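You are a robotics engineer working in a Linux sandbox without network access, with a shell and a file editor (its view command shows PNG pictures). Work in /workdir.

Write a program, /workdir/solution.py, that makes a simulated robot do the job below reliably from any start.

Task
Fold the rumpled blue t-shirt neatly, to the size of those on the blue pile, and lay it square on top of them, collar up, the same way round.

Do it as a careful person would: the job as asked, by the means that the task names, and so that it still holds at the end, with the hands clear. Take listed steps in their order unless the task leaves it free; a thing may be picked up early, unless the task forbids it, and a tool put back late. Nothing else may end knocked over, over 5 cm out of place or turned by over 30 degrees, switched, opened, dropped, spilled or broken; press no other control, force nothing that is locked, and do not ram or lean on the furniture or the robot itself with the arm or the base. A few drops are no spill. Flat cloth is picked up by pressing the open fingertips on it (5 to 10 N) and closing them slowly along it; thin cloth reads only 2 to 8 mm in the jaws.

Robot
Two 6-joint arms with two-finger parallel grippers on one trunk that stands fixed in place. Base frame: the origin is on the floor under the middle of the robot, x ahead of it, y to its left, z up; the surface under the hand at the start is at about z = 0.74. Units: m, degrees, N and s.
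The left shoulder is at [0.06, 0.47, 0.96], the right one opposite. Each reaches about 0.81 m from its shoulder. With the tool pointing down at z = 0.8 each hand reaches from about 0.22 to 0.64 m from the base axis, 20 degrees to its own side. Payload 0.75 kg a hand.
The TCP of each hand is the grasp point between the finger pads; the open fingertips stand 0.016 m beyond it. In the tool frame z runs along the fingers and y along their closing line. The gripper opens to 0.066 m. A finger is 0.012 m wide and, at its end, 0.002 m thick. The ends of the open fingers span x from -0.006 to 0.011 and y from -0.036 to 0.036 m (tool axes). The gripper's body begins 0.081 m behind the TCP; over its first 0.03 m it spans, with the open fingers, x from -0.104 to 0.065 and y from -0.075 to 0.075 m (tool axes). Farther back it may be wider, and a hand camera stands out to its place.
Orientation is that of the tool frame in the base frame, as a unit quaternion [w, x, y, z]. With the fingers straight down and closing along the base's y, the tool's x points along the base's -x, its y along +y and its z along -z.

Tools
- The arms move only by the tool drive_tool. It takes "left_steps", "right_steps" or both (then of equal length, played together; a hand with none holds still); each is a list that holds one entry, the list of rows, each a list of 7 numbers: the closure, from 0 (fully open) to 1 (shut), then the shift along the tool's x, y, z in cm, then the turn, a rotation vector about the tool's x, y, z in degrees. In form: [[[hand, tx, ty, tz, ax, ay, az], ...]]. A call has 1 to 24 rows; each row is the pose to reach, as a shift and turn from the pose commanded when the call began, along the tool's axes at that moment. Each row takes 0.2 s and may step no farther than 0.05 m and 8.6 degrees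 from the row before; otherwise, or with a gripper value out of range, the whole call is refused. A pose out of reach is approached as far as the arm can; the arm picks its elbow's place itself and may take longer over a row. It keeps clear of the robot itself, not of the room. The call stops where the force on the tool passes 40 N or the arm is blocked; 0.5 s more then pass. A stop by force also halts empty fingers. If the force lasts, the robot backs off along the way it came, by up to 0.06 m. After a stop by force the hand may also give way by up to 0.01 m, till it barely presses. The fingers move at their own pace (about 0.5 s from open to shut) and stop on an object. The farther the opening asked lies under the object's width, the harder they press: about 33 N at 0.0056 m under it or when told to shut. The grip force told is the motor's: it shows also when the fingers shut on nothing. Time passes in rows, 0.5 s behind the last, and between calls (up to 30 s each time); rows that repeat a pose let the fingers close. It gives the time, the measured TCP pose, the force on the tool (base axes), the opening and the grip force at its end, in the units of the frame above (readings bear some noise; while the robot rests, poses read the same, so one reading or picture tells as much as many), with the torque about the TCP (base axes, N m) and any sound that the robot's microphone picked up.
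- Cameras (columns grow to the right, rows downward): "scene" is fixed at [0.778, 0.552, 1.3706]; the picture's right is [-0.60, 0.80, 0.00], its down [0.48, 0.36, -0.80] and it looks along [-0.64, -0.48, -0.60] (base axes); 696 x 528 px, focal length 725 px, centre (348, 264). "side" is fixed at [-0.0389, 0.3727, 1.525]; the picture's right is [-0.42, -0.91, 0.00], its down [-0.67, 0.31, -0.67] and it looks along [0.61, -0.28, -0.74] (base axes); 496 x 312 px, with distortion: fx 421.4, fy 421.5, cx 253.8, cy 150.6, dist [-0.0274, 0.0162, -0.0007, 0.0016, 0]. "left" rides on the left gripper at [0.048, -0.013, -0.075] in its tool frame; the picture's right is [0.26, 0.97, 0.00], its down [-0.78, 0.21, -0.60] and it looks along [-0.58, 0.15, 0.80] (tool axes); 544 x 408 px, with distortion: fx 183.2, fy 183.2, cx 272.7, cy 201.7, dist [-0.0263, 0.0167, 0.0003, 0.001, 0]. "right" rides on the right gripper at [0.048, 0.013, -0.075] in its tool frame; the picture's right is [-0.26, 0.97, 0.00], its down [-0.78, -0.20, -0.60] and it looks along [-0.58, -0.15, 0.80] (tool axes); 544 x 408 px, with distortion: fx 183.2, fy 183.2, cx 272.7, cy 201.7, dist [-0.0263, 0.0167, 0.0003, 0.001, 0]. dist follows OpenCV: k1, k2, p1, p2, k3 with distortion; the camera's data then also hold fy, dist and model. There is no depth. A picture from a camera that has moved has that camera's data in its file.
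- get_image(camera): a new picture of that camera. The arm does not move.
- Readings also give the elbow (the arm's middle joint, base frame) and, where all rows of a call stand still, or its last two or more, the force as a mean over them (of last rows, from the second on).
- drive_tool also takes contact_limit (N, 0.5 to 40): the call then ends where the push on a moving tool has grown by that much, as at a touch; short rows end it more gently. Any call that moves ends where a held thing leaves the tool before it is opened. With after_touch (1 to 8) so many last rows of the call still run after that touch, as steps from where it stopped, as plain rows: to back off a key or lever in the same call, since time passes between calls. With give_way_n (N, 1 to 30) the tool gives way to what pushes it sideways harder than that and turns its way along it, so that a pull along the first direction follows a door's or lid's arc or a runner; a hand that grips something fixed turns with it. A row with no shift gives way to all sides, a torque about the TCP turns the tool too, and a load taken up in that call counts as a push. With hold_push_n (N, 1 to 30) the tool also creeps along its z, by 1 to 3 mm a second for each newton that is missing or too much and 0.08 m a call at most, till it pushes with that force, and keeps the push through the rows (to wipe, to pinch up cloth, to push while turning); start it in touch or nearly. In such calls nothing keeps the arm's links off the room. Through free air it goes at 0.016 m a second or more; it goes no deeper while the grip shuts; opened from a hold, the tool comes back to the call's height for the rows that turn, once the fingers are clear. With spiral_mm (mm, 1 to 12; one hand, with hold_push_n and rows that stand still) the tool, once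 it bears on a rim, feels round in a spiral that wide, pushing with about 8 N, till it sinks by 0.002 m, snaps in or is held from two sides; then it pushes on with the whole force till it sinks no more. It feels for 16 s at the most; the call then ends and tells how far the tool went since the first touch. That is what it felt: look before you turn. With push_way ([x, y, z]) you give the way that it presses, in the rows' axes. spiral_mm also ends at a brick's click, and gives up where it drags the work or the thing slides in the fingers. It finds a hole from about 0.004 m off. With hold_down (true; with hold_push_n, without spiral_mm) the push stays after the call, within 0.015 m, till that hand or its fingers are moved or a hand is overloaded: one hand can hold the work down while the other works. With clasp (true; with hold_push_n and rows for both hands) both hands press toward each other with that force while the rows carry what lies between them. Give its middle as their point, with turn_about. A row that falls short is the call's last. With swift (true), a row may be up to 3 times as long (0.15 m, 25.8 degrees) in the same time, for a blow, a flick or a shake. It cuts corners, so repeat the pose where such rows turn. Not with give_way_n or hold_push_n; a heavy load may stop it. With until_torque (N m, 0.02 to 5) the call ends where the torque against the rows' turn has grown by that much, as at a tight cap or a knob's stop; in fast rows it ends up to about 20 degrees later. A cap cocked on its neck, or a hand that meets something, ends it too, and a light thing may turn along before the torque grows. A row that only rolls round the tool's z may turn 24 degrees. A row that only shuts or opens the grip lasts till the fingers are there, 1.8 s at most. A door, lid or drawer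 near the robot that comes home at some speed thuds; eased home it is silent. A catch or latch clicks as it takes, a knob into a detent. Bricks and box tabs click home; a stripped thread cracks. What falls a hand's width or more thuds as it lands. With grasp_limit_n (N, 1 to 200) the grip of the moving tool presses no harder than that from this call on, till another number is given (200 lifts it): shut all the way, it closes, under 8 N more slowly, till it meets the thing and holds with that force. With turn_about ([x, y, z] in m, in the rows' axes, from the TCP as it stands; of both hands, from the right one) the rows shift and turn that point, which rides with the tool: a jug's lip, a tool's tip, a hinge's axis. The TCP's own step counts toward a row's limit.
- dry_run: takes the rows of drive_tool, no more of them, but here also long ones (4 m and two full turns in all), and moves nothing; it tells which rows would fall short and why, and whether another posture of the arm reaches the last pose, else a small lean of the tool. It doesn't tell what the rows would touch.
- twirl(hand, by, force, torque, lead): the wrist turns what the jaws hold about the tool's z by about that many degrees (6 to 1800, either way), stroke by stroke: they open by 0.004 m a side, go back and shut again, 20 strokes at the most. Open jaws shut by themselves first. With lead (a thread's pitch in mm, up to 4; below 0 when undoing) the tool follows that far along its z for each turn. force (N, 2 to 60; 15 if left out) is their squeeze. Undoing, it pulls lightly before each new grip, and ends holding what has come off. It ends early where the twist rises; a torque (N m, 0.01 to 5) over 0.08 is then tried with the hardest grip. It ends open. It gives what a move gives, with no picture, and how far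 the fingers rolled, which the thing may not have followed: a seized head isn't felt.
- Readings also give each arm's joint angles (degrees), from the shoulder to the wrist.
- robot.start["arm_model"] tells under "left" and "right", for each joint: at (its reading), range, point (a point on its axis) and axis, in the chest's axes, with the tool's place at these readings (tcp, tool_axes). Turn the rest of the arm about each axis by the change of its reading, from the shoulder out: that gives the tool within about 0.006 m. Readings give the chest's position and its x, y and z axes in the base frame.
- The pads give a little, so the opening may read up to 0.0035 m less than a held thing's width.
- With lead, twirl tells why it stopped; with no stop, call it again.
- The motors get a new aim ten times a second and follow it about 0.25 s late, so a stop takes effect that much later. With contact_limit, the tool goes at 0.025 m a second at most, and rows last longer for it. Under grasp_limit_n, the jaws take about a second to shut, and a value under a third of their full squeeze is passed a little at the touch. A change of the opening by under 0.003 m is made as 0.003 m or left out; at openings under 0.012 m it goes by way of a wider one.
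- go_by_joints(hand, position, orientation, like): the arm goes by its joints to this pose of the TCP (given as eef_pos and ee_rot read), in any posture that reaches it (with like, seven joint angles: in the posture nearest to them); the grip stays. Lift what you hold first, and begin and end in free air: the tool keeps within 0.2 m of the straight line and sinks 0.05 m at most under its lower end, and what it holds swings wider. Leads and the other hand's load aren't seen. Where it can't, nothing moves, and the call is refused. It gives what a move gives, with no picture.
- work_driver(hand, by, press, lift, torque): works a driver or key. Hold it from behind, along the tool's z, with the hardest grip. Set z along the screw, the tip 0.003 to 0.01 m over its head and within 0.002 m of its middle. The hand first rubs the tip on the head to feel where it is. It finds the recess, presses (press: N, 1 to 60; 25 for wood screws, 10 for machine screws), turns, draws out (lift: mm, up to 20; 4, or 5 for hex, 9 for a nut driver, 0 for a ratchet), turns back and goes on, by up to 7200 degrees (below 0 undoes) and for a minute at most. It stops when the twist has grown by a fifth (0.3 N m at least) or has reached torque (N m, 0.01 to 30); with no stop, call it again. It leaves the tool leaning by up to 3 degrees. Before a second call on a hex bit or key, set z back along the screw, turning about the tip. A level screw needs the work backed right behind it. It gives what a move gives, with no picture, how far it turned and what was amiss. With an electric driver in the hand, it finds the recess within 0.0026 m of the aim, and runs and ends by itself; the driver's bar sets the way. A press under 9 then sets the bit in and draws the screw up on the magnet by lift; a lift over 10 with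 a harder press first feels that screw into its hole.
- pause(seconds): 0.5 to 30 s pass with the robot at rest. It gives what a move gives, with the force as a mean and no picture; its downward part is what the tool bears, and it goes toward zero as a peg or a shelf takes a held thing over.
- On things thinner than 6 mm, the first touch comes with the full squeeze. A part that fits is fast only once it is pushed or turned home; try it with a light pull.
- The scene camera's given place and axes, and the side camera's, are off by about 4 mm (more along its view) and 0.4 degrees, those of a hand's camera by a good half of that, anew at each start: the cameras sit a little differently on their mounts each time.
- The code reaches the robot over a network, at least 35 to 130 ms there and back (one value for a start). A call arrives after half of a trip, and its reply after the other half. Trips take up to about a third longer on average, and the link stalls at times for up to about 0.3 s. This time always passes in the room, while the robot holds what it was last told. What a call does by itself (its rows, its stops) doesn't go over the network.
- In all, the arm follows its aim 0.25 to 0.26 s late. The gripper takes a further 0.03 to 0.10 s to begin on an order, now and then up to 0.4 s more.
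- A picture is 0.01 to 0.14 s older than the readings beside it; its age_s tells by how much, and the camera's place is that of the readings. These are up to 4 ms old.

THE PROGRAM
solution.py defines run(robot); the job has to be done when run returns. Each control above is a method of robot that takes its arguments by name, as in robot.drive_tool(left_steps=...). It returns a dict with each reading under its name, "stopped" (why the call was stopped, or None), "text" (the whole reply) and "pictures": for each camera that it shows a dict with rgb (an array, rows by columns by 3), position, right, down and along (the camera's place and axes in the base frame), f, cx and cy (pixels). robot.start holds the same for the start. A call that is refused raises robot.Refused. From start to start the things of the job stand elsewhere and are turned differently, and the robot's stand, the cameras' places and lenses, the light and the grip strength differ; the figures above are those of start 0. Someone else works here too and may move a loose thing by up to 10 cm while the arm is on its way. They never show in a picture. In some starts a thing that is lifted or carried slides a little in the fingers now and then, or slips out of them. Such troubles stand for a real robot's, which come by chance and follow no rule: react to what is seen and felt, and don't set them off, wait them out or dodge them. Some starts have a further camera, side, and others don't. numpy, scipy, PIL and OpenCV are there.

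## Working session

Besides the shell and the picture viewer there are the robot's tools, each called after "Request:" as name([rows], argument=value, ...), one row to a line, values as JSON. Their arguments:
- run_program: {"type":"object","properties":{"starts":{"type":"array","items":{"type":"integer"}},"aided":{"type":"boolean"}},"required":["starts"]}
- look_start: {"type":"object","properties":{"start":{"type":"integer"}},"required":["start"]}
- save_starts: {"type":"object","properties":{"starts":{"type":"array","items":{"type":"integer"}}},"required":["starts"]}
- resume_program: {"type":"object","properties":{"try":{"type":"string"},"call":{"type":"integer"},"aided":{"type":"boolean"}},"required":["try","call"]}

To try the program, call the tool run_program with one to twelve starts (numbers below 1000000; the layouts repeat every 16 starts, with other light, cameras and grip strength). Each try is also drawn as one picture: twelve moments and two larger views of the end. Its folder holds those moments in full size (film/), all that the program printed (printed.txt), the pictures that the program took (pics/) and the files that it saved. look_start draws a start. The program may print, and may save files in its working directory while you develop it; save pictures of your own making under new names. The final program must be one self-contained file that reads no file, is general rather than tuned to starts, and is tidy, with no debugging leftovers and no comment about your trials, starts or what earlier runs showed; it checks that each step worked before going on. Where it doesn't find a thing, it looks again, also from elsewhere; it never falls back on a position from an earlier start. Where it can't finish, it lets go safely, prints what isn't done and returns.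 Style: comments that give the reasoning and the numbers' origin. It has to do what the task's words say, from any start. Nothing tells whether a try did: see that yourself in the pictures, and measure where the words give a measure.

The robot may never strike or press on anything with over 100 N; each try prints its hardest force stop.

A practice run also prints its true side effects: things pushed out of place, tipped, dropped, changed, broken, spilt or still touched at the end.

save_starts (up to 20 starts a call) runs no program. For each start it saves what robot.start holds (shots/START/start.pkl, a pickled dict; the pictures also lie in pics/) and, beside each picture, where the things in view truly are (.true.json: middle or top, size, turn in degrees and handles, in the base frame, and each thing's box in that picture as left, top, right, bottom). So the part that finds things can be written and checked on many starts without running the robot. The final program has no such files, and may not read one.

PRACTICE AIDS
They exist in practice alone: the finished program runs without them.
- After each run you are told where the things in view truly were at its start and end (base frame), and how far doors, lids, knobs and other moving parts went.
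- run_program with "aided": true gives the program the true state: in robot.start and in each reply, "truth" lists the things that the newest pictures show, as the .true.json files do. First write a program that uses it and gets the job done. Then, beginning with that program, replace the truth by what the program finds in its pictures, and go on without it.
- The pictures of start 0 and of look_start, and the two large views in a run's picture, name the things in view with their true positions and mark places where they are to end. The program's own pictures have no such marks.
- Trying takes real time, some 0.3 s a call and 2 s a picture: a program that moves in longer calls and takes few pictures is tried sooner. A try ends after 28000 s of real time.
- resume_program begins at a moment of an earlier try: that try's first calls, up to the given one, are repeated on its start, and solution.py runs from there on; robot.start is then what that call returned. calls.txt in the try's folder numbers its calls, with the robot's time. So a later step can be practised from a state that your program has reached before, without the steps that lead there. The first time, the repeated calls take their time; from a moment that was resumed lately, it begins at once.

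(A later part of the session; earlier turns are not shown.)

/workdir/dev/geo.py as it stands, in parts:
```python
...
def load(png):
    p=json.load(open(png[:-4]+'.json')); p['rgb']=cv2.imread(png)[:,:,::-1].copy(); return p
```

View /workdir/dev/v.png

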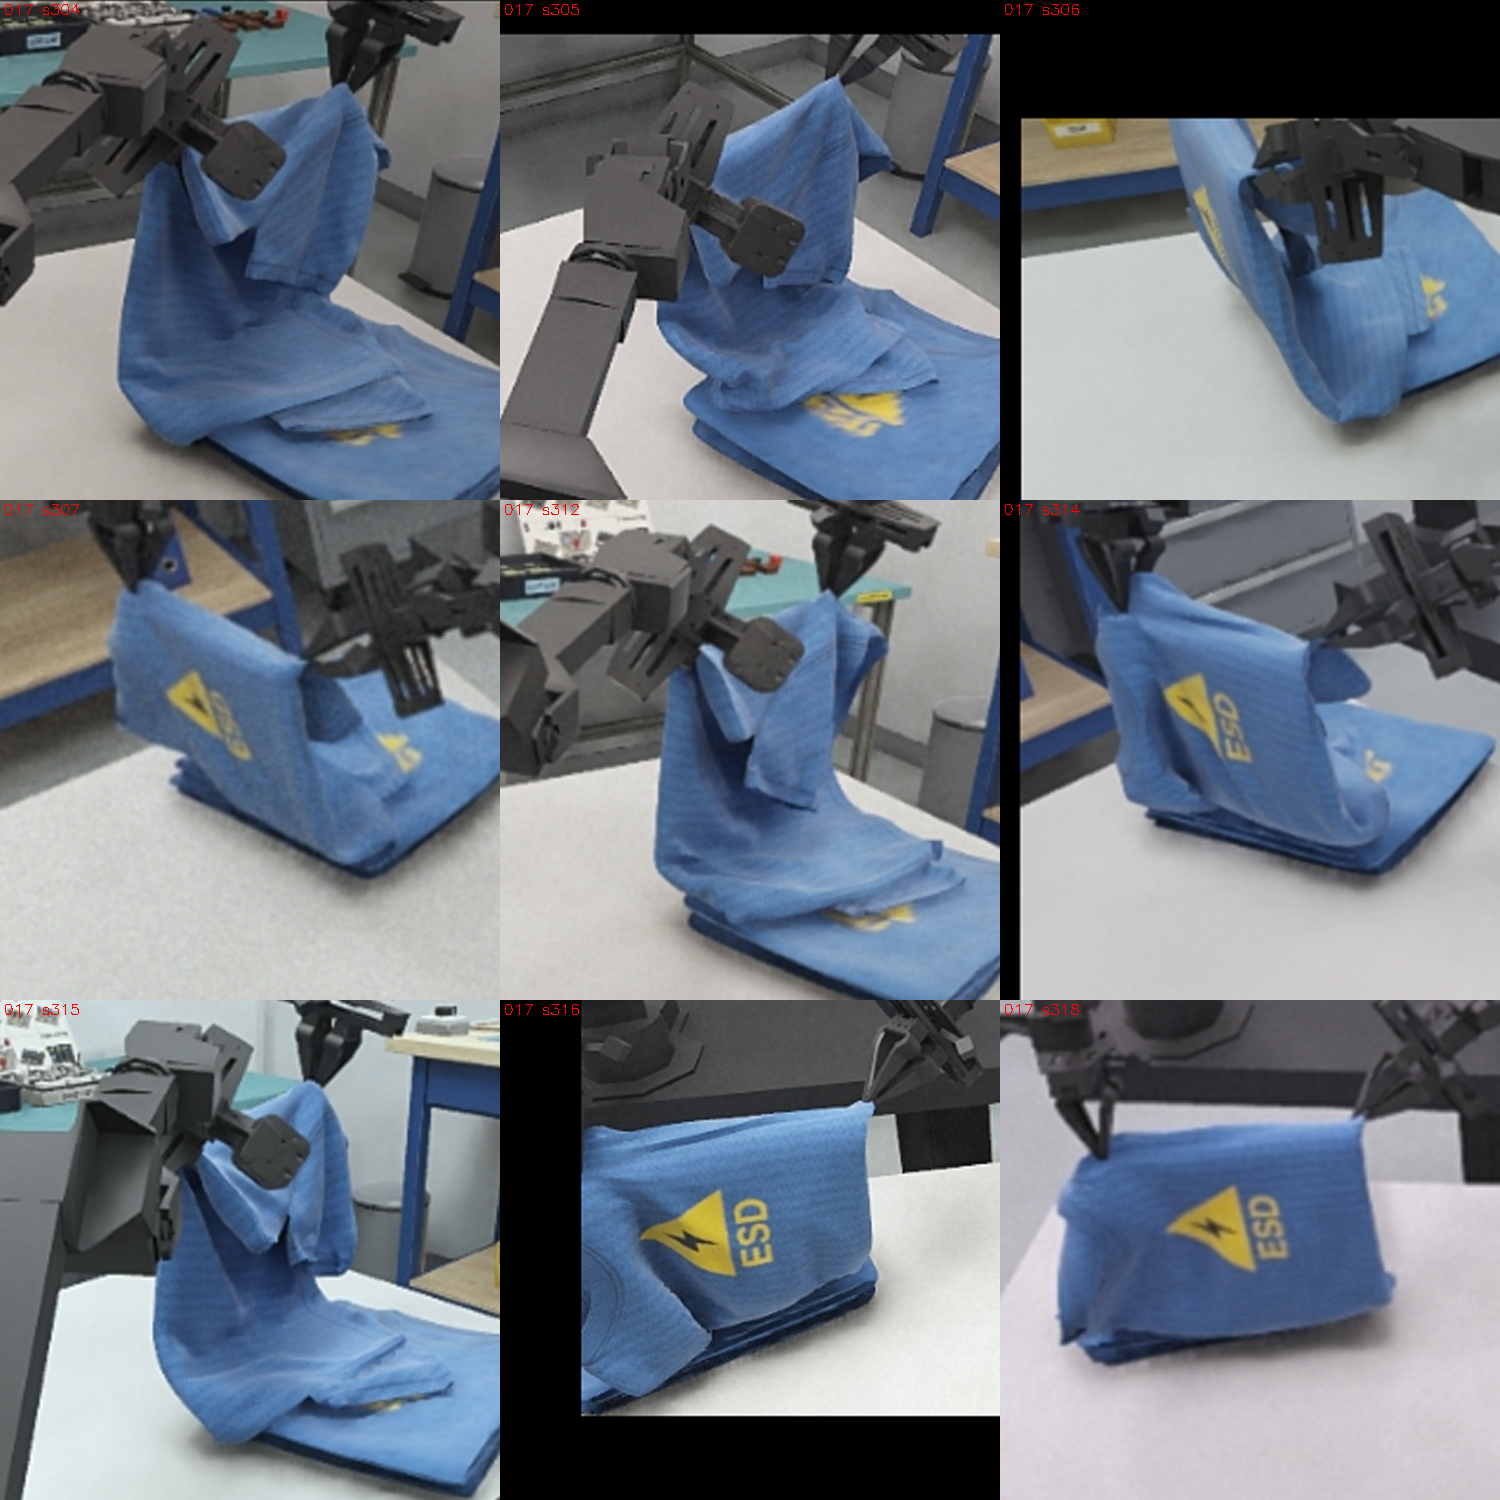

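View /workdir/dev/v2.png

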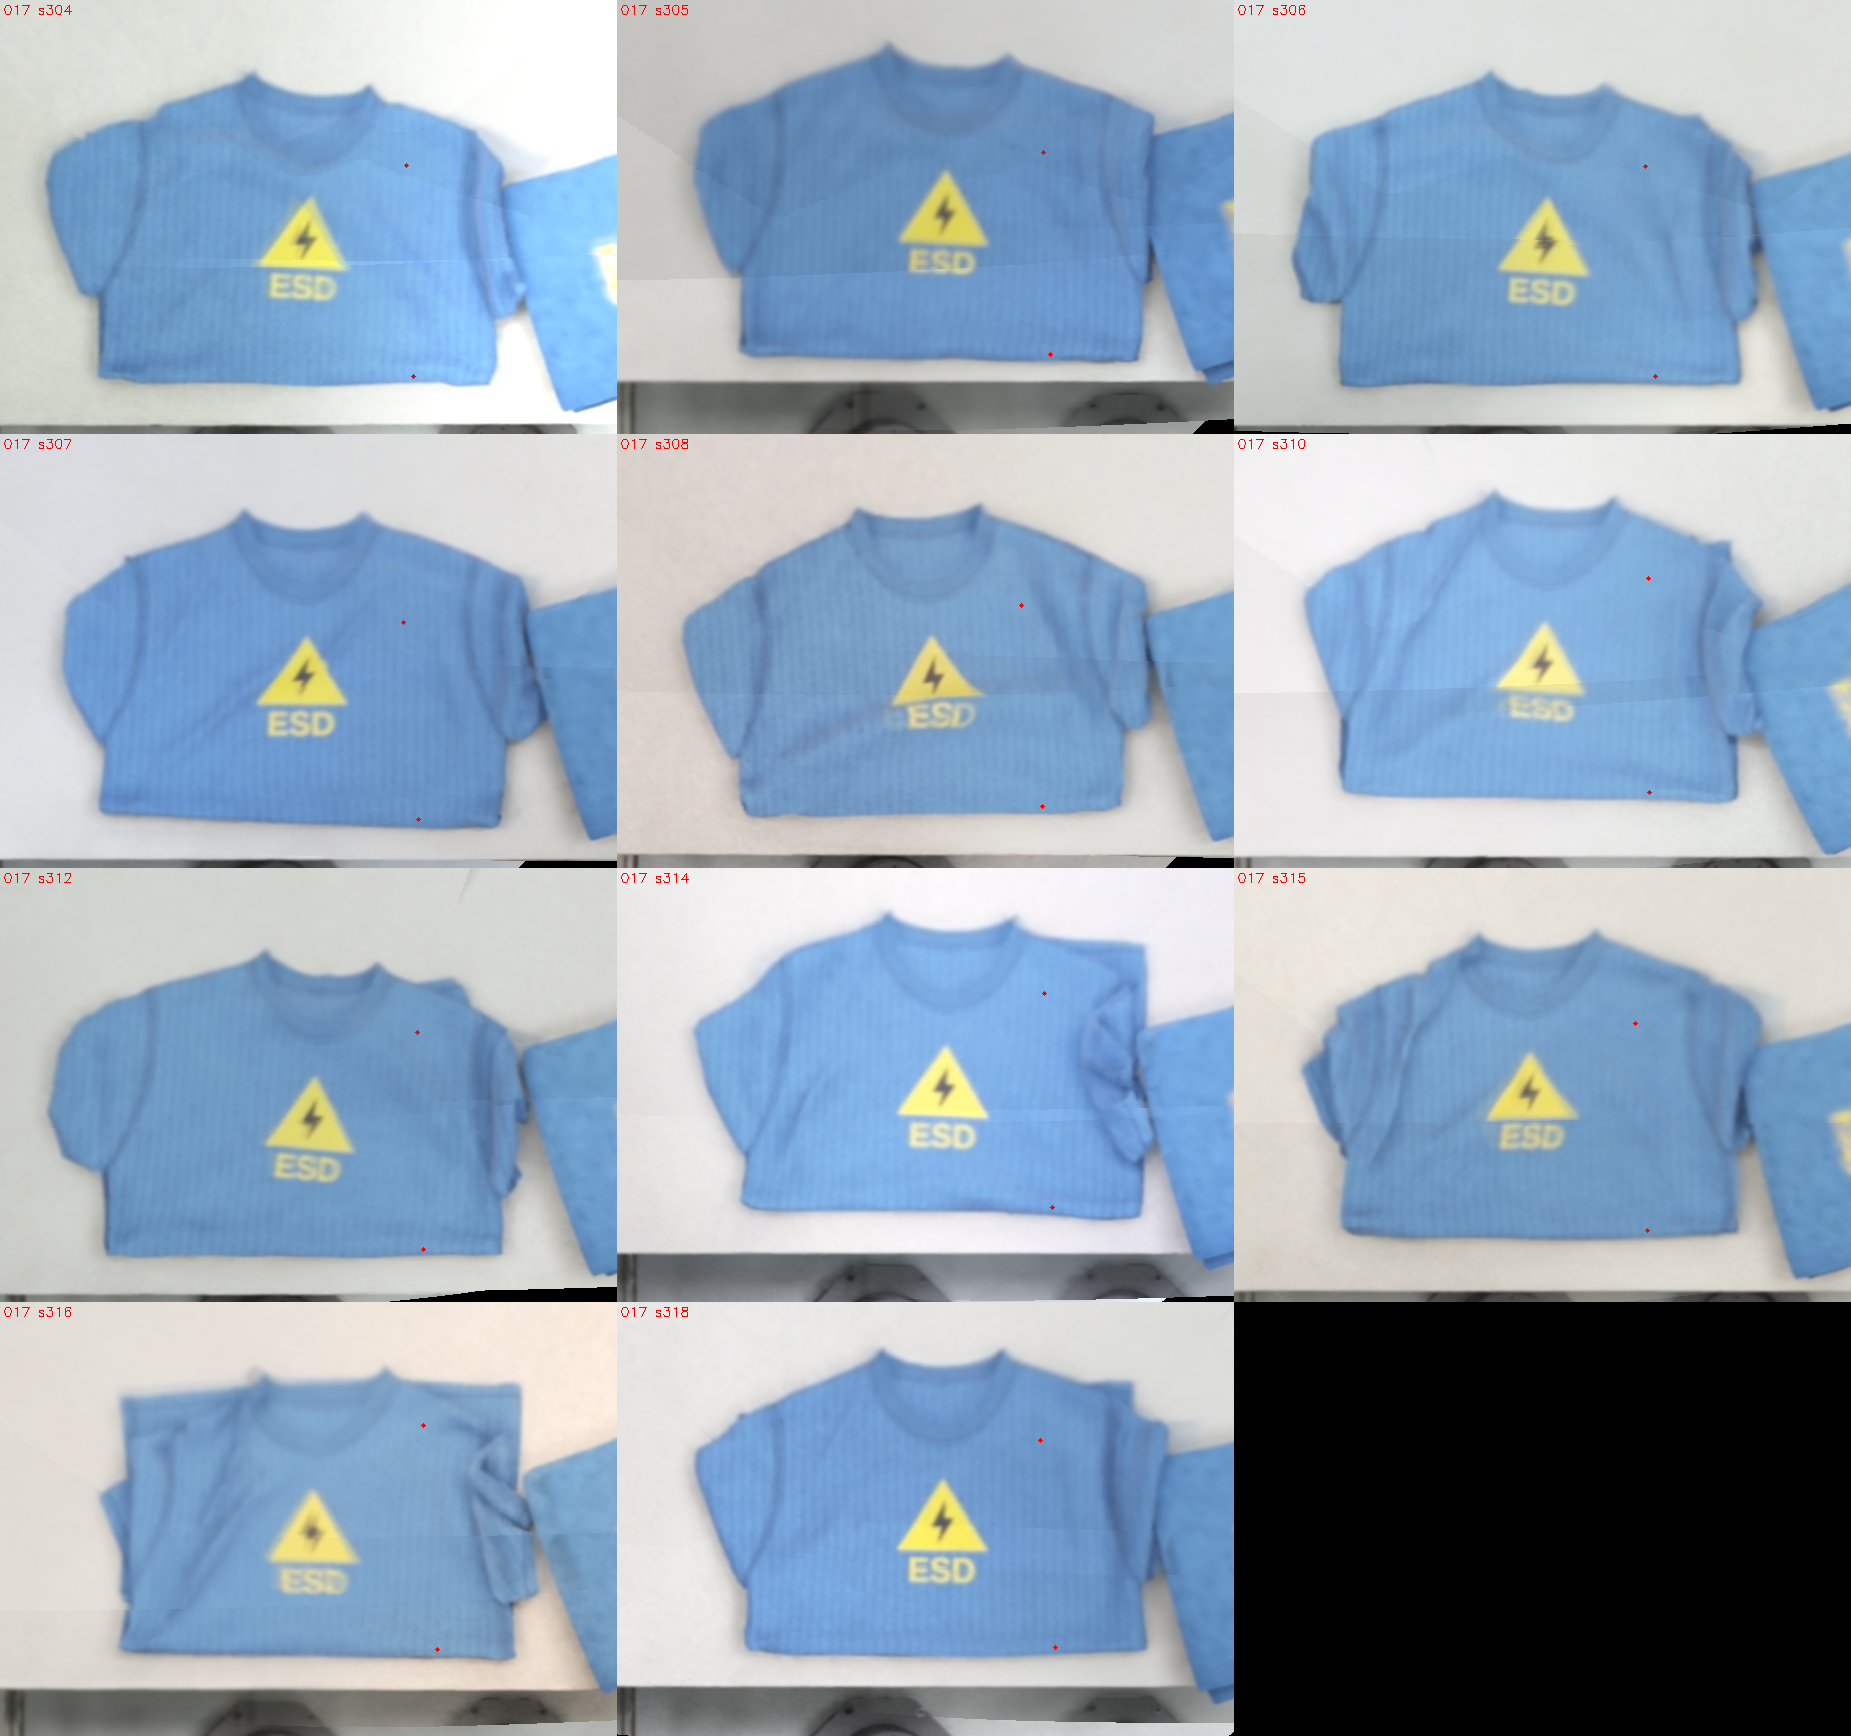

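```bash
cd /workdir; for s in 304 305 306 307 308 310 312 314 315 316 318 319; do echo "== $s"; grep -E "^(pack foot|foot |half)" runs/017_start$s/dbg.txt | sed -E 's/front.*axis/axis/' | awk '!seen[substr($0,1,28)]++' | cut -c1-210; done; grep -n -A60 "^\[13[0-9] pinch" runs/017_start319/dbg.txt | tail -75 | cut -c1-170
```

```text
== 304
pack foot [0.29  0.209] 4.5 0.41243085 axis 4.5 False [0.359, 0.301, 0.226, 0.356, 0.353] print 0
half: fold 0.29 hem 0.58 upper 0.275 y {'right': -0.02022227711901947, 'left': 0.5047777228809804} out 0.235
pack foot [0.302 0.27 ] 2.5 0.9037572 axis 2.5 False [0.355, 0.356, 0.348, 0.354, 0.358] print [-0.209 -0.005]
foot {'left': 0.008, 'right': 0.008} {'left': array([0.3 , 0.48]), 'right': array([0.314, 0.06 ])}
pack foot [0.29  0.161] -0.5 0.9074914 axis -2.177 True [0.37, 0.369, 0.368, 0.359, 0.358] print [-0.199  0.   ]
== 305
pack foot [0.392 0.182] -4.0 0.38387802 axis -4.0 False [0.357, 0.308, 0.233, 0.361, 0.353] print 0
half: fold 0.327 hem 0.617 upper 0.275 y {'right': -0.06588474189586213, 'left': 0.45911525810413784} out 0.235
pack foot [0.346 0.219] 1.0 0.8913126 axis 1.0 False [0.358, 0.354, 0.35, 0.356, 0.356] print [-0.216  0.003]
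pack foot [0.346 0.217] 1.0 0.89172214 axis 1.0 False [0.358, 0.354, 0.348, 0.357, 0.356] print [-0.217  0.004]
pack foot [0.346 0.215] 1.5 0.9317495 axis 1.5 False [0.357, 0.353, 0.35, 0.354, 0.354] print [-0.217  0.006]
foot {'left': 0.008, 'right': 0.008} {'left': array([0.346, 0.425]), 'right': array([0.36 , 0.005])}
pack foot [0.32  0.137] -1.0 0.92366135 axis -2.34 True [0.377, 0.376, 0.37, 0.368, 0.366] print [-0.204 -0.002]
== 306
pack foot [0.304 0.167] 4.5 0.3906919 axis 4.5 False [0.359, 0.302, 0.23, 0.36, 0.351] print 0
half: fold 0.29 hem 0.58 upper 0.275 y {'right': -0.02022227711901947, 'left': 0.5047777228809804} out 0.235
pack foot [0.302 0.273] 0.0 0.865581 axis 0.0 False [0.354, 0.346, 0.358, 0.352, 0.344] print [-0.229  0.008]
pack foot [0.302 0.271] 0.0 0.8641914 axis 0.0 False [0.354, 0.346, 0.358, 0.35, 0.344] print [-0.229  0.01 ]
foot {'left': 0.008, 'right': 0.008} {'left': array([0.31 , 0.481]), 'right': array([0.32 , 0.061])}
pack foot [0.29  0.152] 0.0 0.93063074 axis -1.646 True [0.376, 0.368, 0.366, 0.362, 0.36] print [-0.203  0.   ]
== 307
pack foot [0.385 0.157] 15.5 0.38485202 axis 15.5 False [0.357, 0.302, 0.232, 0.36, 0.355] print 0
half: fold 0.29 hem 0.58 upper 0.275 y {'right': -0.02022227711901947, 'left': 0.5047777228809804} out 0.235
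pack foot [0.292 0.275] -1.5 0.9139335 axis -1.5 False [0.354, 0.354, 0.353, 0.351, 0.353] print [-0.199  0.007]
pack foot [0.292 0.274] -1.5 0.9115567 axis -1.5 False [0.354, 0.354, 0.353, 0.351, 0.353] print [-0.2    0.006]
foot {'left': 0.008, 'right': 0.008} {'left': array([0.306, 0.484]), 'right': array([0.296, 0.064])}
pack foot [0.282 0.159] -2.0 0.93252784 axis -0.974 True [0.37, 0.37, 0.376, 0.376, 0.373] print [-0.205  0.001]
foot {'left': 0.018524166888315756, 'right': 0.021519567288861667} {'left': array([0.309, 0.369]), 'right': array([ 0.301, -0.051])}
pack foot [0.284 0.155] -2.5 0.93514144 axis -0.246 True [0.363, 0.366, 0.372, 0.377, 0.375] print [-0.204  0.002]
== 308
pack foot [0.359 0.119] 18.0 0.38571513 axis 18.0 False [0.367, 0.305, 0.242, 0.362, 0.354] print 0
half: fold 0.29 hem 0.58 upper 0.275 y {'right': -0.02022227711901947, 'left': 0.5047777228809804} out 0.235
pack foot [0.296 0.274] 0.0 0.8965069 axis 0.0 False [0.348, 0.352, 0.354, 0.352, 0.348] print [-0.206  0.012]
foot {'left': 0.008, 'right': 0.008} {'left': array([0.31 , 0.484]), 'right': array([0.308, 0.064])}
pack foot [0.294 0.192] 1.0 0.81660914 axis -2.017 True [0.384, 0.387, 0.383, 0.374, 0.371] print [-0.208 -0.015]
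foot {'left': 0.032545272136817176, 'right': 0.020186522541034917} {'left': array([0.331, 0.4  ]), 'right': array([ 0.316, -0.019])}
pack foot [0.294 0.147] 1.0 0.85069245 axis 1.371 True [0.367, 0.369, 0.368, 0.371, 0.369] print [-0.207 -0.01 ]
== 310
pack foot [0.296 0.15 ] 5.5 0.40596116 axis 5.5 False [0.356, 0.298, 0.228, 0.357, 0.353] print 0
half: fold 0.29 hem 0.58 upper 0.275 y {'right': -0.02022227711901947, 'left': 0.5047777228809804} out 0.235
pack foot [0.3   0.274] 2.0 0.9496117 axis 2.0 False [0.357, 0.355, 0.356, 0.355, 0.355] print [-0.199 -0.001]
pack foot [0.298 0.274] 2.0 0.9520547 axis 2.0 False [0.355, 0.353, 0.352, 0.353, 0.352] print [-0.198  0.001]
foot {'left': 0.008, 'right': 0.008} {'left': array([0.298, 0.484]), 'right': array([0.316, 0.064])}
pack foot [0.292 0.158] 0.0 0.941498 axis -4.052 True [0.394, 0.385, 0.375, 0.367, 0.36] print [-0.202 -0.001]
foot {'left': 0.04274828001556113, 'right': 0.008936814099932626} {'left': array([0.332, 0.366]), 'right': array([ 0.302, -0.053])}
pack foot [0.314 0.16 ] -1.0 0.9063405 axis -3.894 True [0.372, 0.371, 0.362, 0.356, 0.355] print [-0.207  0.002]
== 312
pack foot [0.296 0.162] 9.5 0.41909397 axis 9.5 False [0.357, 0.3, 0.232, 0.356, 0.354] print 0
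half: fold 0.29 hem 0.58 upper 0.275 y {'right': -0.02022227711901947, 'left': 0.4847777228809805} out 0.215
pack foot [0.306 0.266] 2.0 0.8815362 axis 2.0 False [0.355, 0.356, 0.354, 0.355, 0.352] print [-0.215 -0.002]
pack foot [0.306 0.267] 2.5 0.8808225 axis 2.5 False [0.353, 0.354, 0.352, 0.356, 0.353] print [-0.215 -0.002]
foot {'left': 0.008, 'right': 0.008} {'left': array([0.306, 0.477]), 'right': array([0.324, 0.057])}
pack foot [0.286 0.15 ] 0.0 0.9323532 axis -2.606 True [0.369, 0.362, 0.358, 0.349, 0.348] print [-0.201  0.003]
== 314
pack foot [0.396 0.14 ] 6.0 0.3886301 axis 6.0 False [0.359, 0.303, 0.23, 0.36, 0.355] print 0
half: fold 0.322 hem 0.612 upper 0.275 y {'right': -0.059874561577608676, 'left': 0.4651254384223913} out 0.235
pack foot [0.34  0.227] 6.5 0.8623457 axis 6.5 False [0.353, 0.357, 0.353, 0.352, 0.358] print [-0.228 -0.003]
pack foot [0.34  0.228] 6.5 0.86378807 axis 6.5 False [0.352, 0.357, 0.354, 0.352, 0.358] print [-0.228 -0.003]
foot {'left': 0.008, 'right': 0.008} {'left': array([0.325, 0.437]), 'right': array([0.367, 0.019])}
pack foot [0.312 0.137] 0.5 0.8968538 axis -4.42 True [0.384, 0.377, 0.367, 0.348, 0.348] print [-0.207  0.003]
foot {'left': 0.043742558550440284, 'right': 0.008} {'left': array([0.354, 0.345]), 'right': array([ 0.321, -0.074])}
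pack foot [0.338 0.135] -1.5 0.8946454 axis -2.064 True [0.363, 0.361, 0.356, 0.357, 0.358] print [-0.215 -0.001]
== 315
pack foot [0.371 0.122] 7.0 0.42029583 axis 7.0 False [0.36, 0.303, 0.237, 0.357, 0.355] print 0
half: fold 0.29 hem 0.58 upper 0.275 y {'right': -0.02022227711901947, 'left': 0.5047777228809804} out 0.235
pack foot [0.292 0.271] 1.0 0.8355337 axis 1.0 False [0.358, 0.346, 0.358, 0.354, 0.352] print [-0.205  0.012]
foot {'left': 0.008, 'right': 0.008} {'left': array([0.294, 0.481]), 'right': array([0.306, 0.062])}
pack foot [0.296 0.161] -1.0 0.87537736 axis -5.398 True [0.395, 0.386, 0.375, 0.366, 0.359] print [-0.193  0.013]
foot {'left': 0.04352785567721167, 'right': 0.00800074422882973} {'left': array([0.341, 0.368]), 'right': array([ 0.301, -0.051])}
pack foot [0.308 0.161] 0.0 0.8741181 axis -0.743 True [0.364, 0.367, 0.367, 0.363, 0.358] print [-0.196  0.006]
== 316
pack foot [0.401 0.145] -5.5 0.42211366 axis -5.5 False [0.358, 0.306, 0.232, 0.356, 0.353] print 0
half: fold 0.32 hem 0.61 upper 0.275 y {'right': -0.05664296212032588, 'left': 0.4683570378796741} out 0.235
pack foot [0.33  0.224] 1.0 0.85728925 axis 1.0 False [0.354, 0.35, 0.356, 0.354, 0.346] print [-0.225  0.008]
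pack foot [0.33  0.225] 1.0 0.8639401 axis 1.0 False [0.356, 0.352, 0.356, 0.354, 0.346] print [-0.226  0.008]
foot {'left': 0.008, 'right': 0.008} {'left': array([0.332, 0.435]), 'right': array([0.35 , 0.015])}
pack foot [0.31  0.129] -1.5 0.89826053 axis -5.168 True [0.37, 0.357, 0.353, 0.342, 0.336] print [-0.191  0.016]
foot {'left': 0.04202801428317093, 'right': 0.008} {'left': array([0.351, 0.337]), 'right': array([ 0.313, -0.082])}
pack foot [0.326 0.133] -1.0 0.8939129 axis -0.318 True [0.342, 0.343, 0.343, 0.346, 0.348] print [-0.202  0.014]
== 318
pack foot [0.386 0.155] 3.5 0.40281513 axis 3.5 False [0.358, 0.301, 0.23, 0.358, 0.353] print 0
half: fold 0.323 hem 0.613 upper 0.275 y {'right': -0.061229179707591175, 'left': 0.4637708202924088} out 0.235
pack foot [0.33  0.227] 3.5 0.92621183 axis 3.5 False [0.352, 0.354, 0.355, 0.353, 0.349] print [-0.22  -0.003]
foot {'left': 0.008, 'right': 0.008} {'left': array([0.328, 0.437]), 'right': array([0.354, 0.018])}
pack foot [0.312 0.134] 1.0 0.92557734 axis -3.567 True [0.386, 0.382, 0.374, 0.359, 0.354] print [-0.207  0.002]
foot {'left': 0.039872031459798334, 'right': 0.008} {'left': array([0.35 , 0.342]), 'right': array([ 0.324, -0.077])}
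pack foot [0.326 0.133] 0.0 0.88636196 axis -0.64 True [0.362, 0.366, 0.366, 0.363, 0.358] print [-0.212 -0.001]
== 319
pack foot [0.362 0.192] 16.0 0.41429555 axis 16.0 False [0.36, 0.305, 0.238, 0.356, 0.354] print 0
half: fold 0.29 hem 0.58 upper 0.275 y {'right': -0.02022227711901947, 'left': 0.5047777228809804} out 0.235
pack foot [0.306 0.28 ] 1.0 0.8042699 axis 1.0 False [0.354, 0.356, 0.35, 0.353, 0.358] print [-0.222 -0.007]
foot {'left': 0.008, 'right': 0.008} {'left': array([0.31, 0.49]), 'right': array([0.316, 0.071])}
pack foot [0.296 0.155] 0.0 0.8452586 axis -2.581 True [0.371, 0.366, 0.356, 0.352, 0.356] print [-0.2   -0.007]
pack foot [0.307 0.173] -18.0 0.19621891 axis -18.0 False [0.253, 0.309, 0.361, -0.0, -0.0] print [-0.208  0.042]
pack foot [0.286 0.135] -18.0 0.42844847 axis -18.0 False [0.352, 0.353, 0.354, 0.226, -0.0] print 0
248:[130 pinch t=197.5 real=1967]  
249-    r [0.565 0.026 0.761] off [ -6.  -2. -10.] F[-14. -13.   3.] w0.0661 
250:[131 pinch t=198.2 real=1979]  
251-    r [0.566 0.027 0.751] off [-5. -1. -4.] F[-13. -13.   9.] w0.0659 
252-[133 shut t=207.6 real=2177]  
253-    r [0.57  0.031 0.751] off [-1.  3. -5.] F[-7. -6. 10.] w0.0079 
254:[134 pinch t=210.4 real=2237]  
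255-    l [0.303 0.026 0.822] off [-2.  8. -8.] F[-6.  9.  1.] w0.0446 
256:[135 pinch t=211.6 real=2265]  
257-    l [0.304 0.02  0.772] off [-0.  2. -3.] F[ 1. -2.  4.] w0.0446 
258-pinch left [0.305 0.018] shift [-0.    -0.004] agree 0.9937476
259:[137 pinch t=212.4 real=2288]  
260-    l [0.302 0.018 0.757] off [-3.  6. -6.] F[-6.  9.  3.] w0.0446 
261:[138 pinch t=213.2 real=2309]  
262-    l [0.305 0.014 0.746] off [-4.  6. -5.] F[-6.  9.  4.] w0.0446 
263-[140 shut t=216.7 real=2412]  
264-    l [0.31  0.009 0.744] off [ 2.  1. -7.] F[-2.  7. 10.] w0.0036 
265-span 0.263 length 0.353 slant 0.05
266-[141 lay_on_pile t=217.8 real=2449]  
267-    l [0.306 0.019 0.786] off [ -5.  10. -18.] F[ 1.  0. -7.] w0.0034 
268-    r [0.559 0.024 0.771] off [-11.  -7. -40.] F[ 4.  4. -7.] w0.0074 
269-[142 lay_on_pile t=218.6 real=2463] go_by_joints 
270-    l [0.308 0.017 0.787] off [ -3.   7. -17.] F[ 1.  0. -2.] w0.0034 
271-    r [0.56  0.025 0.773] off [-10.  -6. -38.] F[ 9.  8. -7.] w0.0074 
272-[143 lay_on_pile t=219.4 real=2476] go_by_joints 
273-    l [0.308 0.016 0.787] off [ -2.   7. -16.] F[ 1.  0. -2.] w0.0034 
274-    r [0.56  0.025 0.774] off [-10.  -6. -37.] F[ 4.  5. -4.] w0.0074 
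275-[144 lay_on_pile t=224.0 real=2549]  
276-    l [0.314 0.024 1.289] off [  7. -12. -21.] F[  7. -13.  14.] w0.0034 
277-    r [ 0.542 -0.084  1.278] off [  8.  12. -32.] F[-1.  2. -7.] w0.0072 
278-[145 lay_on_pile t=228.3 real=2621]  
279-    l [ 0.31  -0.188  1.303] off [  3.  -4. -17.] F[-6. 16. -9.] w0.0032 
280-    r [ 0.381 -0.435  1.317] off [ 2.  2. -3.] F[ -8.   1. -18.] w0.007 
281-[146 lay_on_pile t=229.9 real=2641] pause 
282-    l [ 0.31  -0.188  1.305] off [  2.  -4. -15.] F[-4.  8. -3.] w0.0032 
283-    r [ 0.38  -0.436  1.317] off [ 2.  1. -3.] F[ -9.   1. -16.] w0.007 
284-[150 lay_on_pile t=231.3 real=2664]  
285-    l [ 0.316 -0.186  1.269] off [ -1.  -6. -16.] F[-1.  2. -2.] w0.0032 
286-    r [ 0.389 -0.432  1.283] off [ 1.  1. -2.] F[-2.  0.  1.] w0.007 
287-[151 lay_on_pile t=233.8 real=2720]  stopped in row 6 (right hand): the held thing left the tool; the comma
288-    l [ 0.403 -0.147  1.197] off [ -0.  -3. -14.] F[ 4. -8.  5.] w0.0032 
289-    r [ 0.473 -0.406  1.194] off [ 0. -1. -3.] F[ -8.  -2. -10.] w0.0 
290-SETBACK the shirt has left the right hand
291-[152 let_go t=234.6 real=2734] go_by_joints 
292-    l [ 0.404 -0.149  1.188] off [ 1. -2. -9.] F[ 2. -2.  4.] w0.0032 
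293-    r [ 0.473 -0.406  1.194] off [0. 0. 0.] F[ -9.  -1. -10.] w0.0 
294-[153 let_go t=236.9 real=2771]  
295-    l [0.448 0.216 1.181] off [ -2. -84. 391.] F[ 8. -4.  2.] w0.0032 row 9 (row 9: joint 6 at its end (1 is at the shoulder); short by 0.036 m and 1.
296-[154 let_go t=237.7 real=2781]  
297-    l [0.448 0.216 1.18 ] off [ -2. -84. 390.] F[ 9. -4.  3.] w0.0032 row 1 (row 1: joint 6 at its end (1 is at the shoulder); short by 0.04 m and 1.0
298-[155 release t=238.5 real=2792] go_by_joints 
299-    l [0.448 0.217 1.177] off [-0.  1. -3.] F[-1. -0.  0.] w0.0032 
300-    r [ 0.473 -0.406  1.194] off [0. 0. 0.] F[5. 1. 6.] w0.0 
301-[156 release t=240.5 real=2844]  
302-    l [0.448 0.217 1.287] off [ 1.  0. -8.] F[-8.  1. -8.] w0.0302 
303-[157 look t=241.3 real=2867] go_by_joints 
304-    l [0.449 0.217 1.289] off [ 1.  1. -6.] F[-8.  1. -8.] w0.0302 
305-    r [ 0.473 -0.406  1.193] off [ 0.  0. -1.] F[0. 0. 4.] w0.0 
306-[158 look t=246.0 real=2897]  
307-    l [0.361 0.329 1.128] off [ 1. -1. -2.] F[-4.  2. -4.] w0.0 
308-    r [ 0.359 -0.142  1.095] off [-1. -2. -5.] F[ -9. -11.  -9.] w0.0 
309-[161 look t=247.6 real=2903]  
310-    l [0.449 0.303 1.191] off [-1.  3. -9.] F[-9.  6. -8.] w0.0 
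311-    r [ 0.445 -0.141  1.171] off [-5. -1. -9.] F[-11. -10. -10.] w0.0 
312-pile [ 0.443 -0.295] -74.377 score 0.8852298
313-pack foot [0.307 0.173] -18.0 0.19621891 front [0.65  0.165] -6.0 0.2627505 collar [0.621 0.147] -14.0 0.006518836 axis -18.0 False [0.253, 0.309, 0.361, -0.0, -0.0] 
314-push (array([ 0.1  , -0.143]), array([0., 1.]), 0.06) goal [ 0.46 -0.29] 1.5 limit inf
315-[164 push t=251.4 real=2910]  
316-    r [ 0.299 -0.436  0.879] off [ 1.  3. -1.] F[2. 1. 4.] w0.0 
317-[165 push t=253.1 real=2913]  
318-    r [ 0.299 -0.439  0.767] off [1. 1. 2.] F[ 3. -1.  6.] w0.0 
319-[166 push t=256.9 real=2923]  
320-    r [ 0.436 -0.441  0.745] off [-6. -1. -3.] F[-8.  0.  3.] w0.0 
321-[167 push t=258.7 real=2925]  
```

```bash
cd /workdir; python - <<'E'
import pickle,numpy as np
s=pickle.load(open('shots/0/start.pkl','rb'))
m=s['arm_model']['left']
print({k:(v if not isinstance(v,list) else len(v)) for k,v in m.items()} if isinstance(m,dict) else m)
for j in m['joints'] if isinstance(m,dict) and 'joints' in m else []: print(j)
E
cat dev/ptrace.py; python dev/ptrace.py 017 2>&1 | cut -c1-200 | head -130
```

```text
{'at': 7, 'range': 7, 'point': 7, 'axis': 7, 'slides': 7, 'tcp': 3, 'tool_axes': 3}
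exec(open('/workdir/dev/nv.py').read())
import re
np.set_printoptions(precision=3,suppress=True,linewidth=200)
for d in dirs(sys.argv[1]):
    t=open(d+'/dbg.txt').read()
    if 'push' not in t: continue
    lg={e[0]:e for e in pickle.load(open(d+'/log.pkl','rb'))}; n=0; print(nm(d))
    for line in t.split('\n'):
        m=re.match(r'\[(\d+) ',line)
        if m: n=int(m.group(1))
        if line.startswith('push (array'): print('      ',re.sub(r'array|\s+',' ',line.split('goal')[0])[:70])
        m=re.match(r'pile \[ *(\S+) +(\S+) *\] (\S+) score (\S+)',line)
        if m:
            k=max(i for i in lg if i<=n+2 and lg[i][2].get('truth')); tr=lg[k][2]['truth']; b=sorted([x for x in tr if x['name'].startswith('folded')],key=lambda x:-x['centre'][2])
            f=Frame(np.array(m.groups()[:2],float),float(m.group(3)))
            print('  mine',f.origin,round(f.angle,1),m.group(4)[:4],' upper/lower in my frame',*[(f.own(np.array(x['centre'][:2])),round((x['yaw']+90-f.angle+90)%180-90,1)) for x in b])
        if line.startswith('pack foot') and 'True' in line:
            k=max(i for i in lg if i<=n+2 and lg[i][2].get('truth')); s=[x for x in lg[k][2]['truth'] if x['name']=='blue t-shirt'][0]; print('     ',line[:90],s['neck'],s['centre'])
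017 s304
  mine [ 0.46  -0.289] 1.5 0.88  upper/lower in my frame (array([ 0.002, -0.002]), -0.5)
  mine [ 0.46  -0.291] 1.0 0.86  upper/lower in my frame (array([ 0.002, -0.   ]), 0.0)
       push ( ([0.1 , 0.143]),  ([ 0., -1.]), 0.06999999999999999) 
  mine [ 0.441 -0.362] -25.4 0.80  upper/lower in my frame (array([ 0.005, -0.001]), 0.4) (array([0.016, 0.006]), -0.6)
       push ( ([-0.073, -0.143]),  ([0., 1.]), 0.06999999999999999) 
  mine [ 0.477 -0.312] -43.8 0.88  upper/lower in my frame (array([ 0.005, -0.001]), -0.2) (array([ 0.013, -0.005]), 0.8)
       push ( ([0.1 , 0.143]),  ([ 0., -1.]), 0.049999999999999996) 
  mine [ 0.427 -0.349] -62.8 0.82  upper/lower in my frame (array([0.004, 0.001]), -0.2) (array([ 0.015, -0.002]), 1.8)
       push ( ([ 0.014, -0.143]),  ([0., 1.]), 0.03) 
  mine [ 0.449 -0.335] -61.2 0.86  upper/lower in my frame (array([0.005, 0.001]), -0.8) (array([ 0.016, -0.011]), 0.2)
       push ( ([ 0.183, -0.09 ]),  ([-1., 0.]), 0.039999999999999994) 
  mine [ 0.435 -0.285] -73.3 0.82  upper/lower in my frame (array([0.006, 0.001]), -0.7) (array([ 0.021, -0.006]), 0.3)
  mine [ 0.435 -0.285] -73.3 0.83  upper/lower in my frame (array([0.006, 0.001]), -0.7)
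  mine [ 0.437 -0.287] -73.3 0.75  upper/lower in my frame (array([0.003, 0.   ]), -0.7)
      pack foot [0.29  0.161] -0.5 0.9074914 front [0.658 0.137] -4.5 0.65886885 collar [0.656 0 [0.64, 0.147, 0.742] [0.455, 0.162, 0.749]
       push ( ([ 0.1 , -0.143]),  ([0., 1.]), 0.06999999999999999) 
  mine [ 0.494 -0.241] -48.9 0.57  upper/lower in my frame (array([ 0.01 , -0.011]), 2.9) (array([ 0.02 , -0.016]), 2.9)
       push ( ([-0.13 , 0.143]),  ([ 0., -1.]), 0.07999999999999999) 
  mine [ 0.45  -0.311] -5.7 0.52  upper/lower in my frame (array([ 0.008, -0.009]), -0.3) (array([ 0.027, -0.019]), -2.3)
       push ( ([ 0.071, -0.143]),  ([0., 1.]), 0.02) 
  mine [ 0.449 -0.29 ] 1.5 0.53  upper/lower in my frame (array([ 0.009, -0.01 ]), 0.5) (array([ 0.029, -0.013]), -2.5)
017 s305
  mine [ 0.511 -0.343] 1.0 0.87  upper/lower in my frame
  mine [ 0.511 -0.343] 1.5 0.87  upper/lower in my frame
       push ( ([ 0.183, -0.09 ]),  ([-1., 0.]), 0.06999999999999999) 
  mine [ 0.436 -0.319] -18.7 0.74  upper/lower in my frame (array([-0.002,  0.003]), -0.3) (array([0.015, 0.001]), -2.3)
       push ( ([-0.183, 0.09 ]),  ([1., 0.]), 0.07999999999999999) 
  mine [ 0.491 -0.357] -42.3 0.83  upper/lower in my frame (array([0.002, 0.001]), -1.7) (array([ 0.004, -0.004]), 1.3)
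       push ( ([-0.183, 0.06 ]),  ([1., 0.]), 0.02) 
  mine [ 0.494 -0.36 ] -44.0 0.82  upper/lower in my frame (array([0.002, 0.001]), -2.0) (array([ 0.003, -0.005]), 2.0)
       push ( ([-0.183, 0. ]),  ([1., 0.]), 0.02) 
  mine [ 0.496 -0.363] -43.5 0.81  upper/lower in my frame (array([0.004, 0.001]), -2.5) (array([ 0.003, -0.004]), 1.5)
       push ( ([-0.183, 0. ]),  ([1., 0.]), 0.02) 
  mine [ 0.498 -0.361] -43.5 0.81  upper/lower in my frame (array([ 0.006, -0.001]), -2.5) (array([ 0.004, -0.007]), 1.5)
       push ( ([-0.183, 0. ]),  ([1., 0.]), 0.02) 
  mine [ 0.499 -0.363] -43.5 0.81  upper/lower in my frame (array([ 0.004, -0.   ]), -2.5) (array([ 0.003, -0.006]), 1.5)
       push ( ([-0.183, 0. ]),  ([1., 0.]), 0.02) 
  mine [ 0.501 -0.364] -43.5 0.81  upper/lower in my frame (array([ 0.006, -0.   ]), -2.5) (array([ 0.004, -0.007]), 1.5)
  mine [ 0.501 -0.364] -43.5 0.81  upper/lower in my frame
       push ( ([-0.183, 0. ]),  ([1., 0.]), 0.02) 
  mine [ 0.502 -0.366] -43.5 0.80  upper/lower in my frame (array([ 0.004, -0.   ]), -2.5) (array([ 0.003, -0.006]), 1.5)
       push ( ([ 0.183, -0.09 ]),  ([-1., 0.]), 0.07999999999999999) 
  mine [ 0.466 -0.303] -67.2 0.74  upper/lower in my frame (array([0.001, 0.002]), -1.8) (array([ 0.004, -0.013]), 4.2)
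       push ( ([-0.073, -0.143]),  ([0., 1.]), 0.02) 
  mine [ 0.483 -0.296] -72.9 0.74  upper/lower in my frame (array([ 0.001, -0.001]), -1.1) (array([ 0.006, -0.015]), 3.9)
  mine [ 0.483 -0.296] -72.9 0.73  upper/lower in my frame
  mine [ 0.481 -0.297] -71.4 0.64  upper/lower in my frame (array([0.   , 0.001]), -2.6)
      pack foot [0.32  0.137] -1.0 0.92366135 front [0.687 0.12 ] -2.0 0.746176 collar [0.692 0. [0.672, 0.126, 0.742] [0.482, 0.135, 0.75]
       push ( ([ 0.1 , -0.143]),  ([0., 1.]), 0.06999999999999999) 
  mine [ 0.527 -0.259] -44.0 0.65  upper/lower in my frame (array([0.004, 0.002]), -3.0) (array([ 0.007, -0.007]), 1.0)
       push ( ([-0.13 , 0.143]),  ([ 0., -1.]), 0.09) 
  mine [ 0.501 -0.343] 0.8 0.65  upper/lower in my frame (array([0.005, 0.001]), -0.8) (array([ 0.015, -0.004]), -2.8)
017 s306
  mine [ 0.46  -0.294] 1.5 0.89  upper/lower in my frame
  mine [ 0.46  -0.294] 1.5 0.89  upper/lower in my frame (array([0.002, 0.003]), -0.5)
       push ( ([0.1 , 0.143]),  ([ 0., -1.]), 0.06999999999999999) 
  mine [ 0.442 -0.365] -24.4 0.76  upper/lower in my frame (array([0.001, 0.004]), -0.6) (array([0.013, 0.01 ]), -1.6)
       push ( ([-0.101, -0.143]),  ([0., 1.]), 0.06999999999999999) 
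  mine [ 0.484 -0.312] -48.6 0.88  upper/lower in my frame (array([0.001, 0.002]), -0.4) (array([ 0.01 , -0.002]), 1.6)
       push ( ([0.1 , 0.143]),  ([ 0., -1.]), 0.039999999999999994) 
  mine [ 0.44  -0.339] -65.8 0.85  upper/lower in my frame (array([-0.001,  0.001]), -0.2) (array([ 0.012, -0.002]), 2.8)
       push ( ([ 0.014, -0.143]),  ([0., 1.]), 0.02) 
  mine [ 0.448 -0.333] -64.2 0.87  upper/lower in my frame (array([0.   , 0.001]), -0.8) (array([ 0.014, -0.009]), 1.2)
       push ( ([ 0.183, -0.09 ]),  ([-1., 0.]), 0.03) 
  mine [ 0.441 -0.303] -72.8 0.89  upper/lower in my frame (array([0.   , 0.001]), -0.2) (array([ 0.016, -0.007]), 1.8)
  mine [ 0.441 -0.303] -72.8 0.89  upper/lower in my frame (array([0.   , 0.001]), -0.2)
  mine [ 0.441 -0.303] -72.8 0.82  upper/lower in my frame (array([0.   , 0.001]), -0.2)
      pack foot [0.29  0.152] 0.0 0.93063074 front [0.653 0.138] -2.5 0.7319104 collar [0.656 0. [0.637, 0.145, 0.742] [0.453, 0.155, 0.749]
       push ( ([ 0.1 , -0.143]),  ([0., 1.]), 0.06) 
  mine [ 0.478 -0.272] -47.8 0.68  upper/lower in my frame (array([0.01 , 0.003]), -2.2) (array([ 0.021, -0.004]), -1.2)
       push ( ([-0.13 , 0.143]),  ([ 0., -1.]), 0.049999999999999996) 
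  mine [ 0.455 -0.319] -21.0 0.58  upper/lower in my frame (array([0.01 , 0.004]), -3.0) (array([0.017, 0.011]), -5.0)
       push ( ([ 0.1 , -0.143]),  ([0., 1.]), 0.049999999999999996) 
  mine [ 0.467 -0.282] 1.6 0.63  upper/lower in my frame (array([0.012, 0.008]), -6.6) (array([0.025, 0.   ]), -8.6)
017 s307
  mine [ 0.458 -0.298] 1.0 0.86  upper/lower in my frame
  mine [ 0.458 -0.298] 1.0 0.86  upper/lower in my frame (array([0.004, 0.007]), 0.0)
       push ( ([0.071, 0.143]),  ([ 0., -1.]), 0.07999999999999999) 
  mine [ 0.446 -0.377] -20.3 0.77  upper/lower in my frame (array([-0.001,  0.004]), -0.7) (array([0.012, 0.011]), -2.7)
       push ( ([-0.101, -0.143]),  ([0., 1.]), 0.09) 
  mine [ 0.493 -0.31 ] -54.0 0.84  upper/lower in my frame (array([0.001, 0.004]), -0.0) (array([ 0.008, -0.004]), 1.0)
       push ( ([0.071, 0.143]),  ([ 0., -1.]), 0.039999999999999994) 
  mine [ 0.447 -0.333] -67.1 0.85  upper/lower in my frame (array([0.001, 0.004]), 0.1) (array([0.012, 0.001]), 3.1)
       push ( ([ 0.183, -0.09 ]),  ([-1., 0.]), 0.03) 
  mine [ 0.442 -0.312] -74.2 0.87  upper/lower in my frame (array([-0.   ,  0.003]), 0.2) (array([0.015, 0.003]), 2.2)
  mine [ 0.441 -0.314] -74.7 0.86  upper/lower in my frame
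  mine [ 0.445 -0.315] -73.7 0.77  upper/lower in my frame
      pack foot [0.282 0.159] -2.0 0.93252784 front [0.656 0.149] 0.0 0.58344865 collar [0.656 0 [0.637, 0.155, 0.742] [0.449, 0.154, 0.748]
  mine [ 0.445 -0.313] -73.7 0.77  upper/lower in my frame
      pack foot [0.284 0.155] -2.5 0.93514144 front [0.656 0.155] -0.5 0.6294652 collar [0.656 0 [0.638, 0.156, 0.742] [0.45, 0.15, 0.747]
       push ( ([ 0.1 , -0.143]),  ([0., 1.]), 0.049999999999999996) 
  mine [ 0.478 -0.291] -58.1 0.72  upper/lower in my frame (array([ 0.   , -0.001]), 2.1) (array([ 0.013, -0.006]), 1.1)
       push ( ([ 0.1 , -0.143]),  ([0., 1.]), 0.02) 
  mine [ 0.483 -0.282] -54.8 0.69  upper/lower in my frame (array([ 0.004, -0.001]), 2.8) (array([ 0.017, -0.004]), 1.8)
       push ( ([-0.13 , 0.143]),  ([ 0., -1.]), 0.06) 
  mine [ 0.45  -0.324] -26.3 0.64  upper/lower in my frame (array([0.001, 0.003]), 0.3) (array([0.017, 0.009]), -1.7)
       push ( ([ 0.1 , -0.143]),  ([0., 1.]), 0.049999999999999996) 
  mine [ 0.456 -0.287] -8.7 0.63  upper/lower in my frame (array([0.009, 0.003]), 0.7) (array([0.031, 0.002]), -2.3)
       push ( ([ 0.1 , -0.143]),  ([0., 1.]), 0.02) 
  mine [ 0.458 -0.277] -3.9 0.64  upper/lower in my frame (array([0.008, 0.004]), -0.1) (array([ 0.031, -0.001]), -2.1)
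017 s308
  mine [ 0.46  -0.346] 1.0 0.88  upper/lower in my frame
  mine [ 0.462 -0.346] 1.5 0.88  upper/lower in my frame
       push ( ([0.1 , 0.143]),  ([ 0., -1.]), 0.06) 
  mine [ 0.451 -0.407] -21.0 0.78  upper/lower in my frame (array([-0.003,  0.005]), -0.0) (array([0.009, 0.012]), -1.0)
       push ( ([-0.101, -0.143]),  ([0., 1.]), 0.09) 
  mine [ 0.501 -0.337] -53.6 0.86  upper/lower in my frame (array([-0.002,  0.003]), -0.4) (array([ 0.005, -0.003]), 1.6)
       push ( ([ 0.183, -0.09 ]),  ([-1., 0.]), 0.049999999999999996) 
  mine [ 0.49  -0.302] -64.3 0.89  upper/lower in my frame (array([-0.003,  0.   ]), -0.7) (array([ 0.005, -0.009]), 1.3)
       push ( ([0.043, 0.143]),  ([ 0., -1.]), 0.039999999999999994) 
  mine [ 0.44  -0.317] -73.4 0.87  upper/lower in my frame (array([-0.   ,  0.002]), 0.4) (array([0.011, 0.001]), 2.4)
  mine [ 0.442 -0.317] -72.9 0.88  upper/lower in my frame
  mine [ 0.444 -0.318] -72.9 0.87  upper/lower in my frame
      pack foot [0.294 0.192] 1.0 0.81660914 front [0.672 0.162] 0.0 0.545422 collar [0.674 0.17 [0.658, 0.183, 0.742] [0.459, 0.177, 0.75]
  mine [ 0.444 -0.316] -72.4 0.82  upper/lower in my frame
      pack foot [0.294 0.147] 1.0 0.85069245 front [0.648 0.155] 4.5 0.5265813 collar [0.664 0.1 [0.649, 0.16, 0.742] [0.451, 0.147, 0.75]
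       push ( ([ 0.1 , -0.143]),  ([0., 1.]), 0.07999999999999999) 
  mine [ 0.486 -0.277] -39.1 0.58  upper/lower in my frame (array([0.007, 0.007]), -2.9) (array([0.016, 0.007]), -2.9)
       push ( ([-0.13 , 0.143]),  ([ 0., -1.]), 0.07999999999999999) 
  mine [ 0.464 -0.341] -4.4 0.59  upper/lower in my frame (array([ 0.005, -0.001]), 1.4) (array([ 0.024, -0.003]), -0.6)
017 s310
  mine [ 0.461 -0.339] 1.0 0.90  upper/lower in my frame
  mine [ 0.461 -0.339] 1.0 0.89  upper/lower in my frame
       push ( ([0.071, 0.143]),  ([ 0., -1.]), 0.07999999999999999) 
  mine [ 0.448 -0.415] -18.8 0.80  upper/lower in my frame (array([ 0.002, -0.003]), -0.2) (array([0.014, 0.003]), -1.2)
       push ( ([-0.101, -0.143]),  ([0., 1.]), 0.06999999999999999) 
  mine [ 0.484 -0.361] -43.5 0.88  upper/lower in my frame (array([ 0.004, -0.002]), -0.5) (array([ 0.009, -0.005]), 0.5)
       push ( ([ 0.183, -0.09 ]),  ([-1., 0.]), 0.07999999999999999) 
  mine [ 0.444 -0.286] -64.2 0.86  upper/lower in my frame (array([ 0.004, -0.001]), -0.8) (array([ 0.011, -0.011]), 0.2)
```

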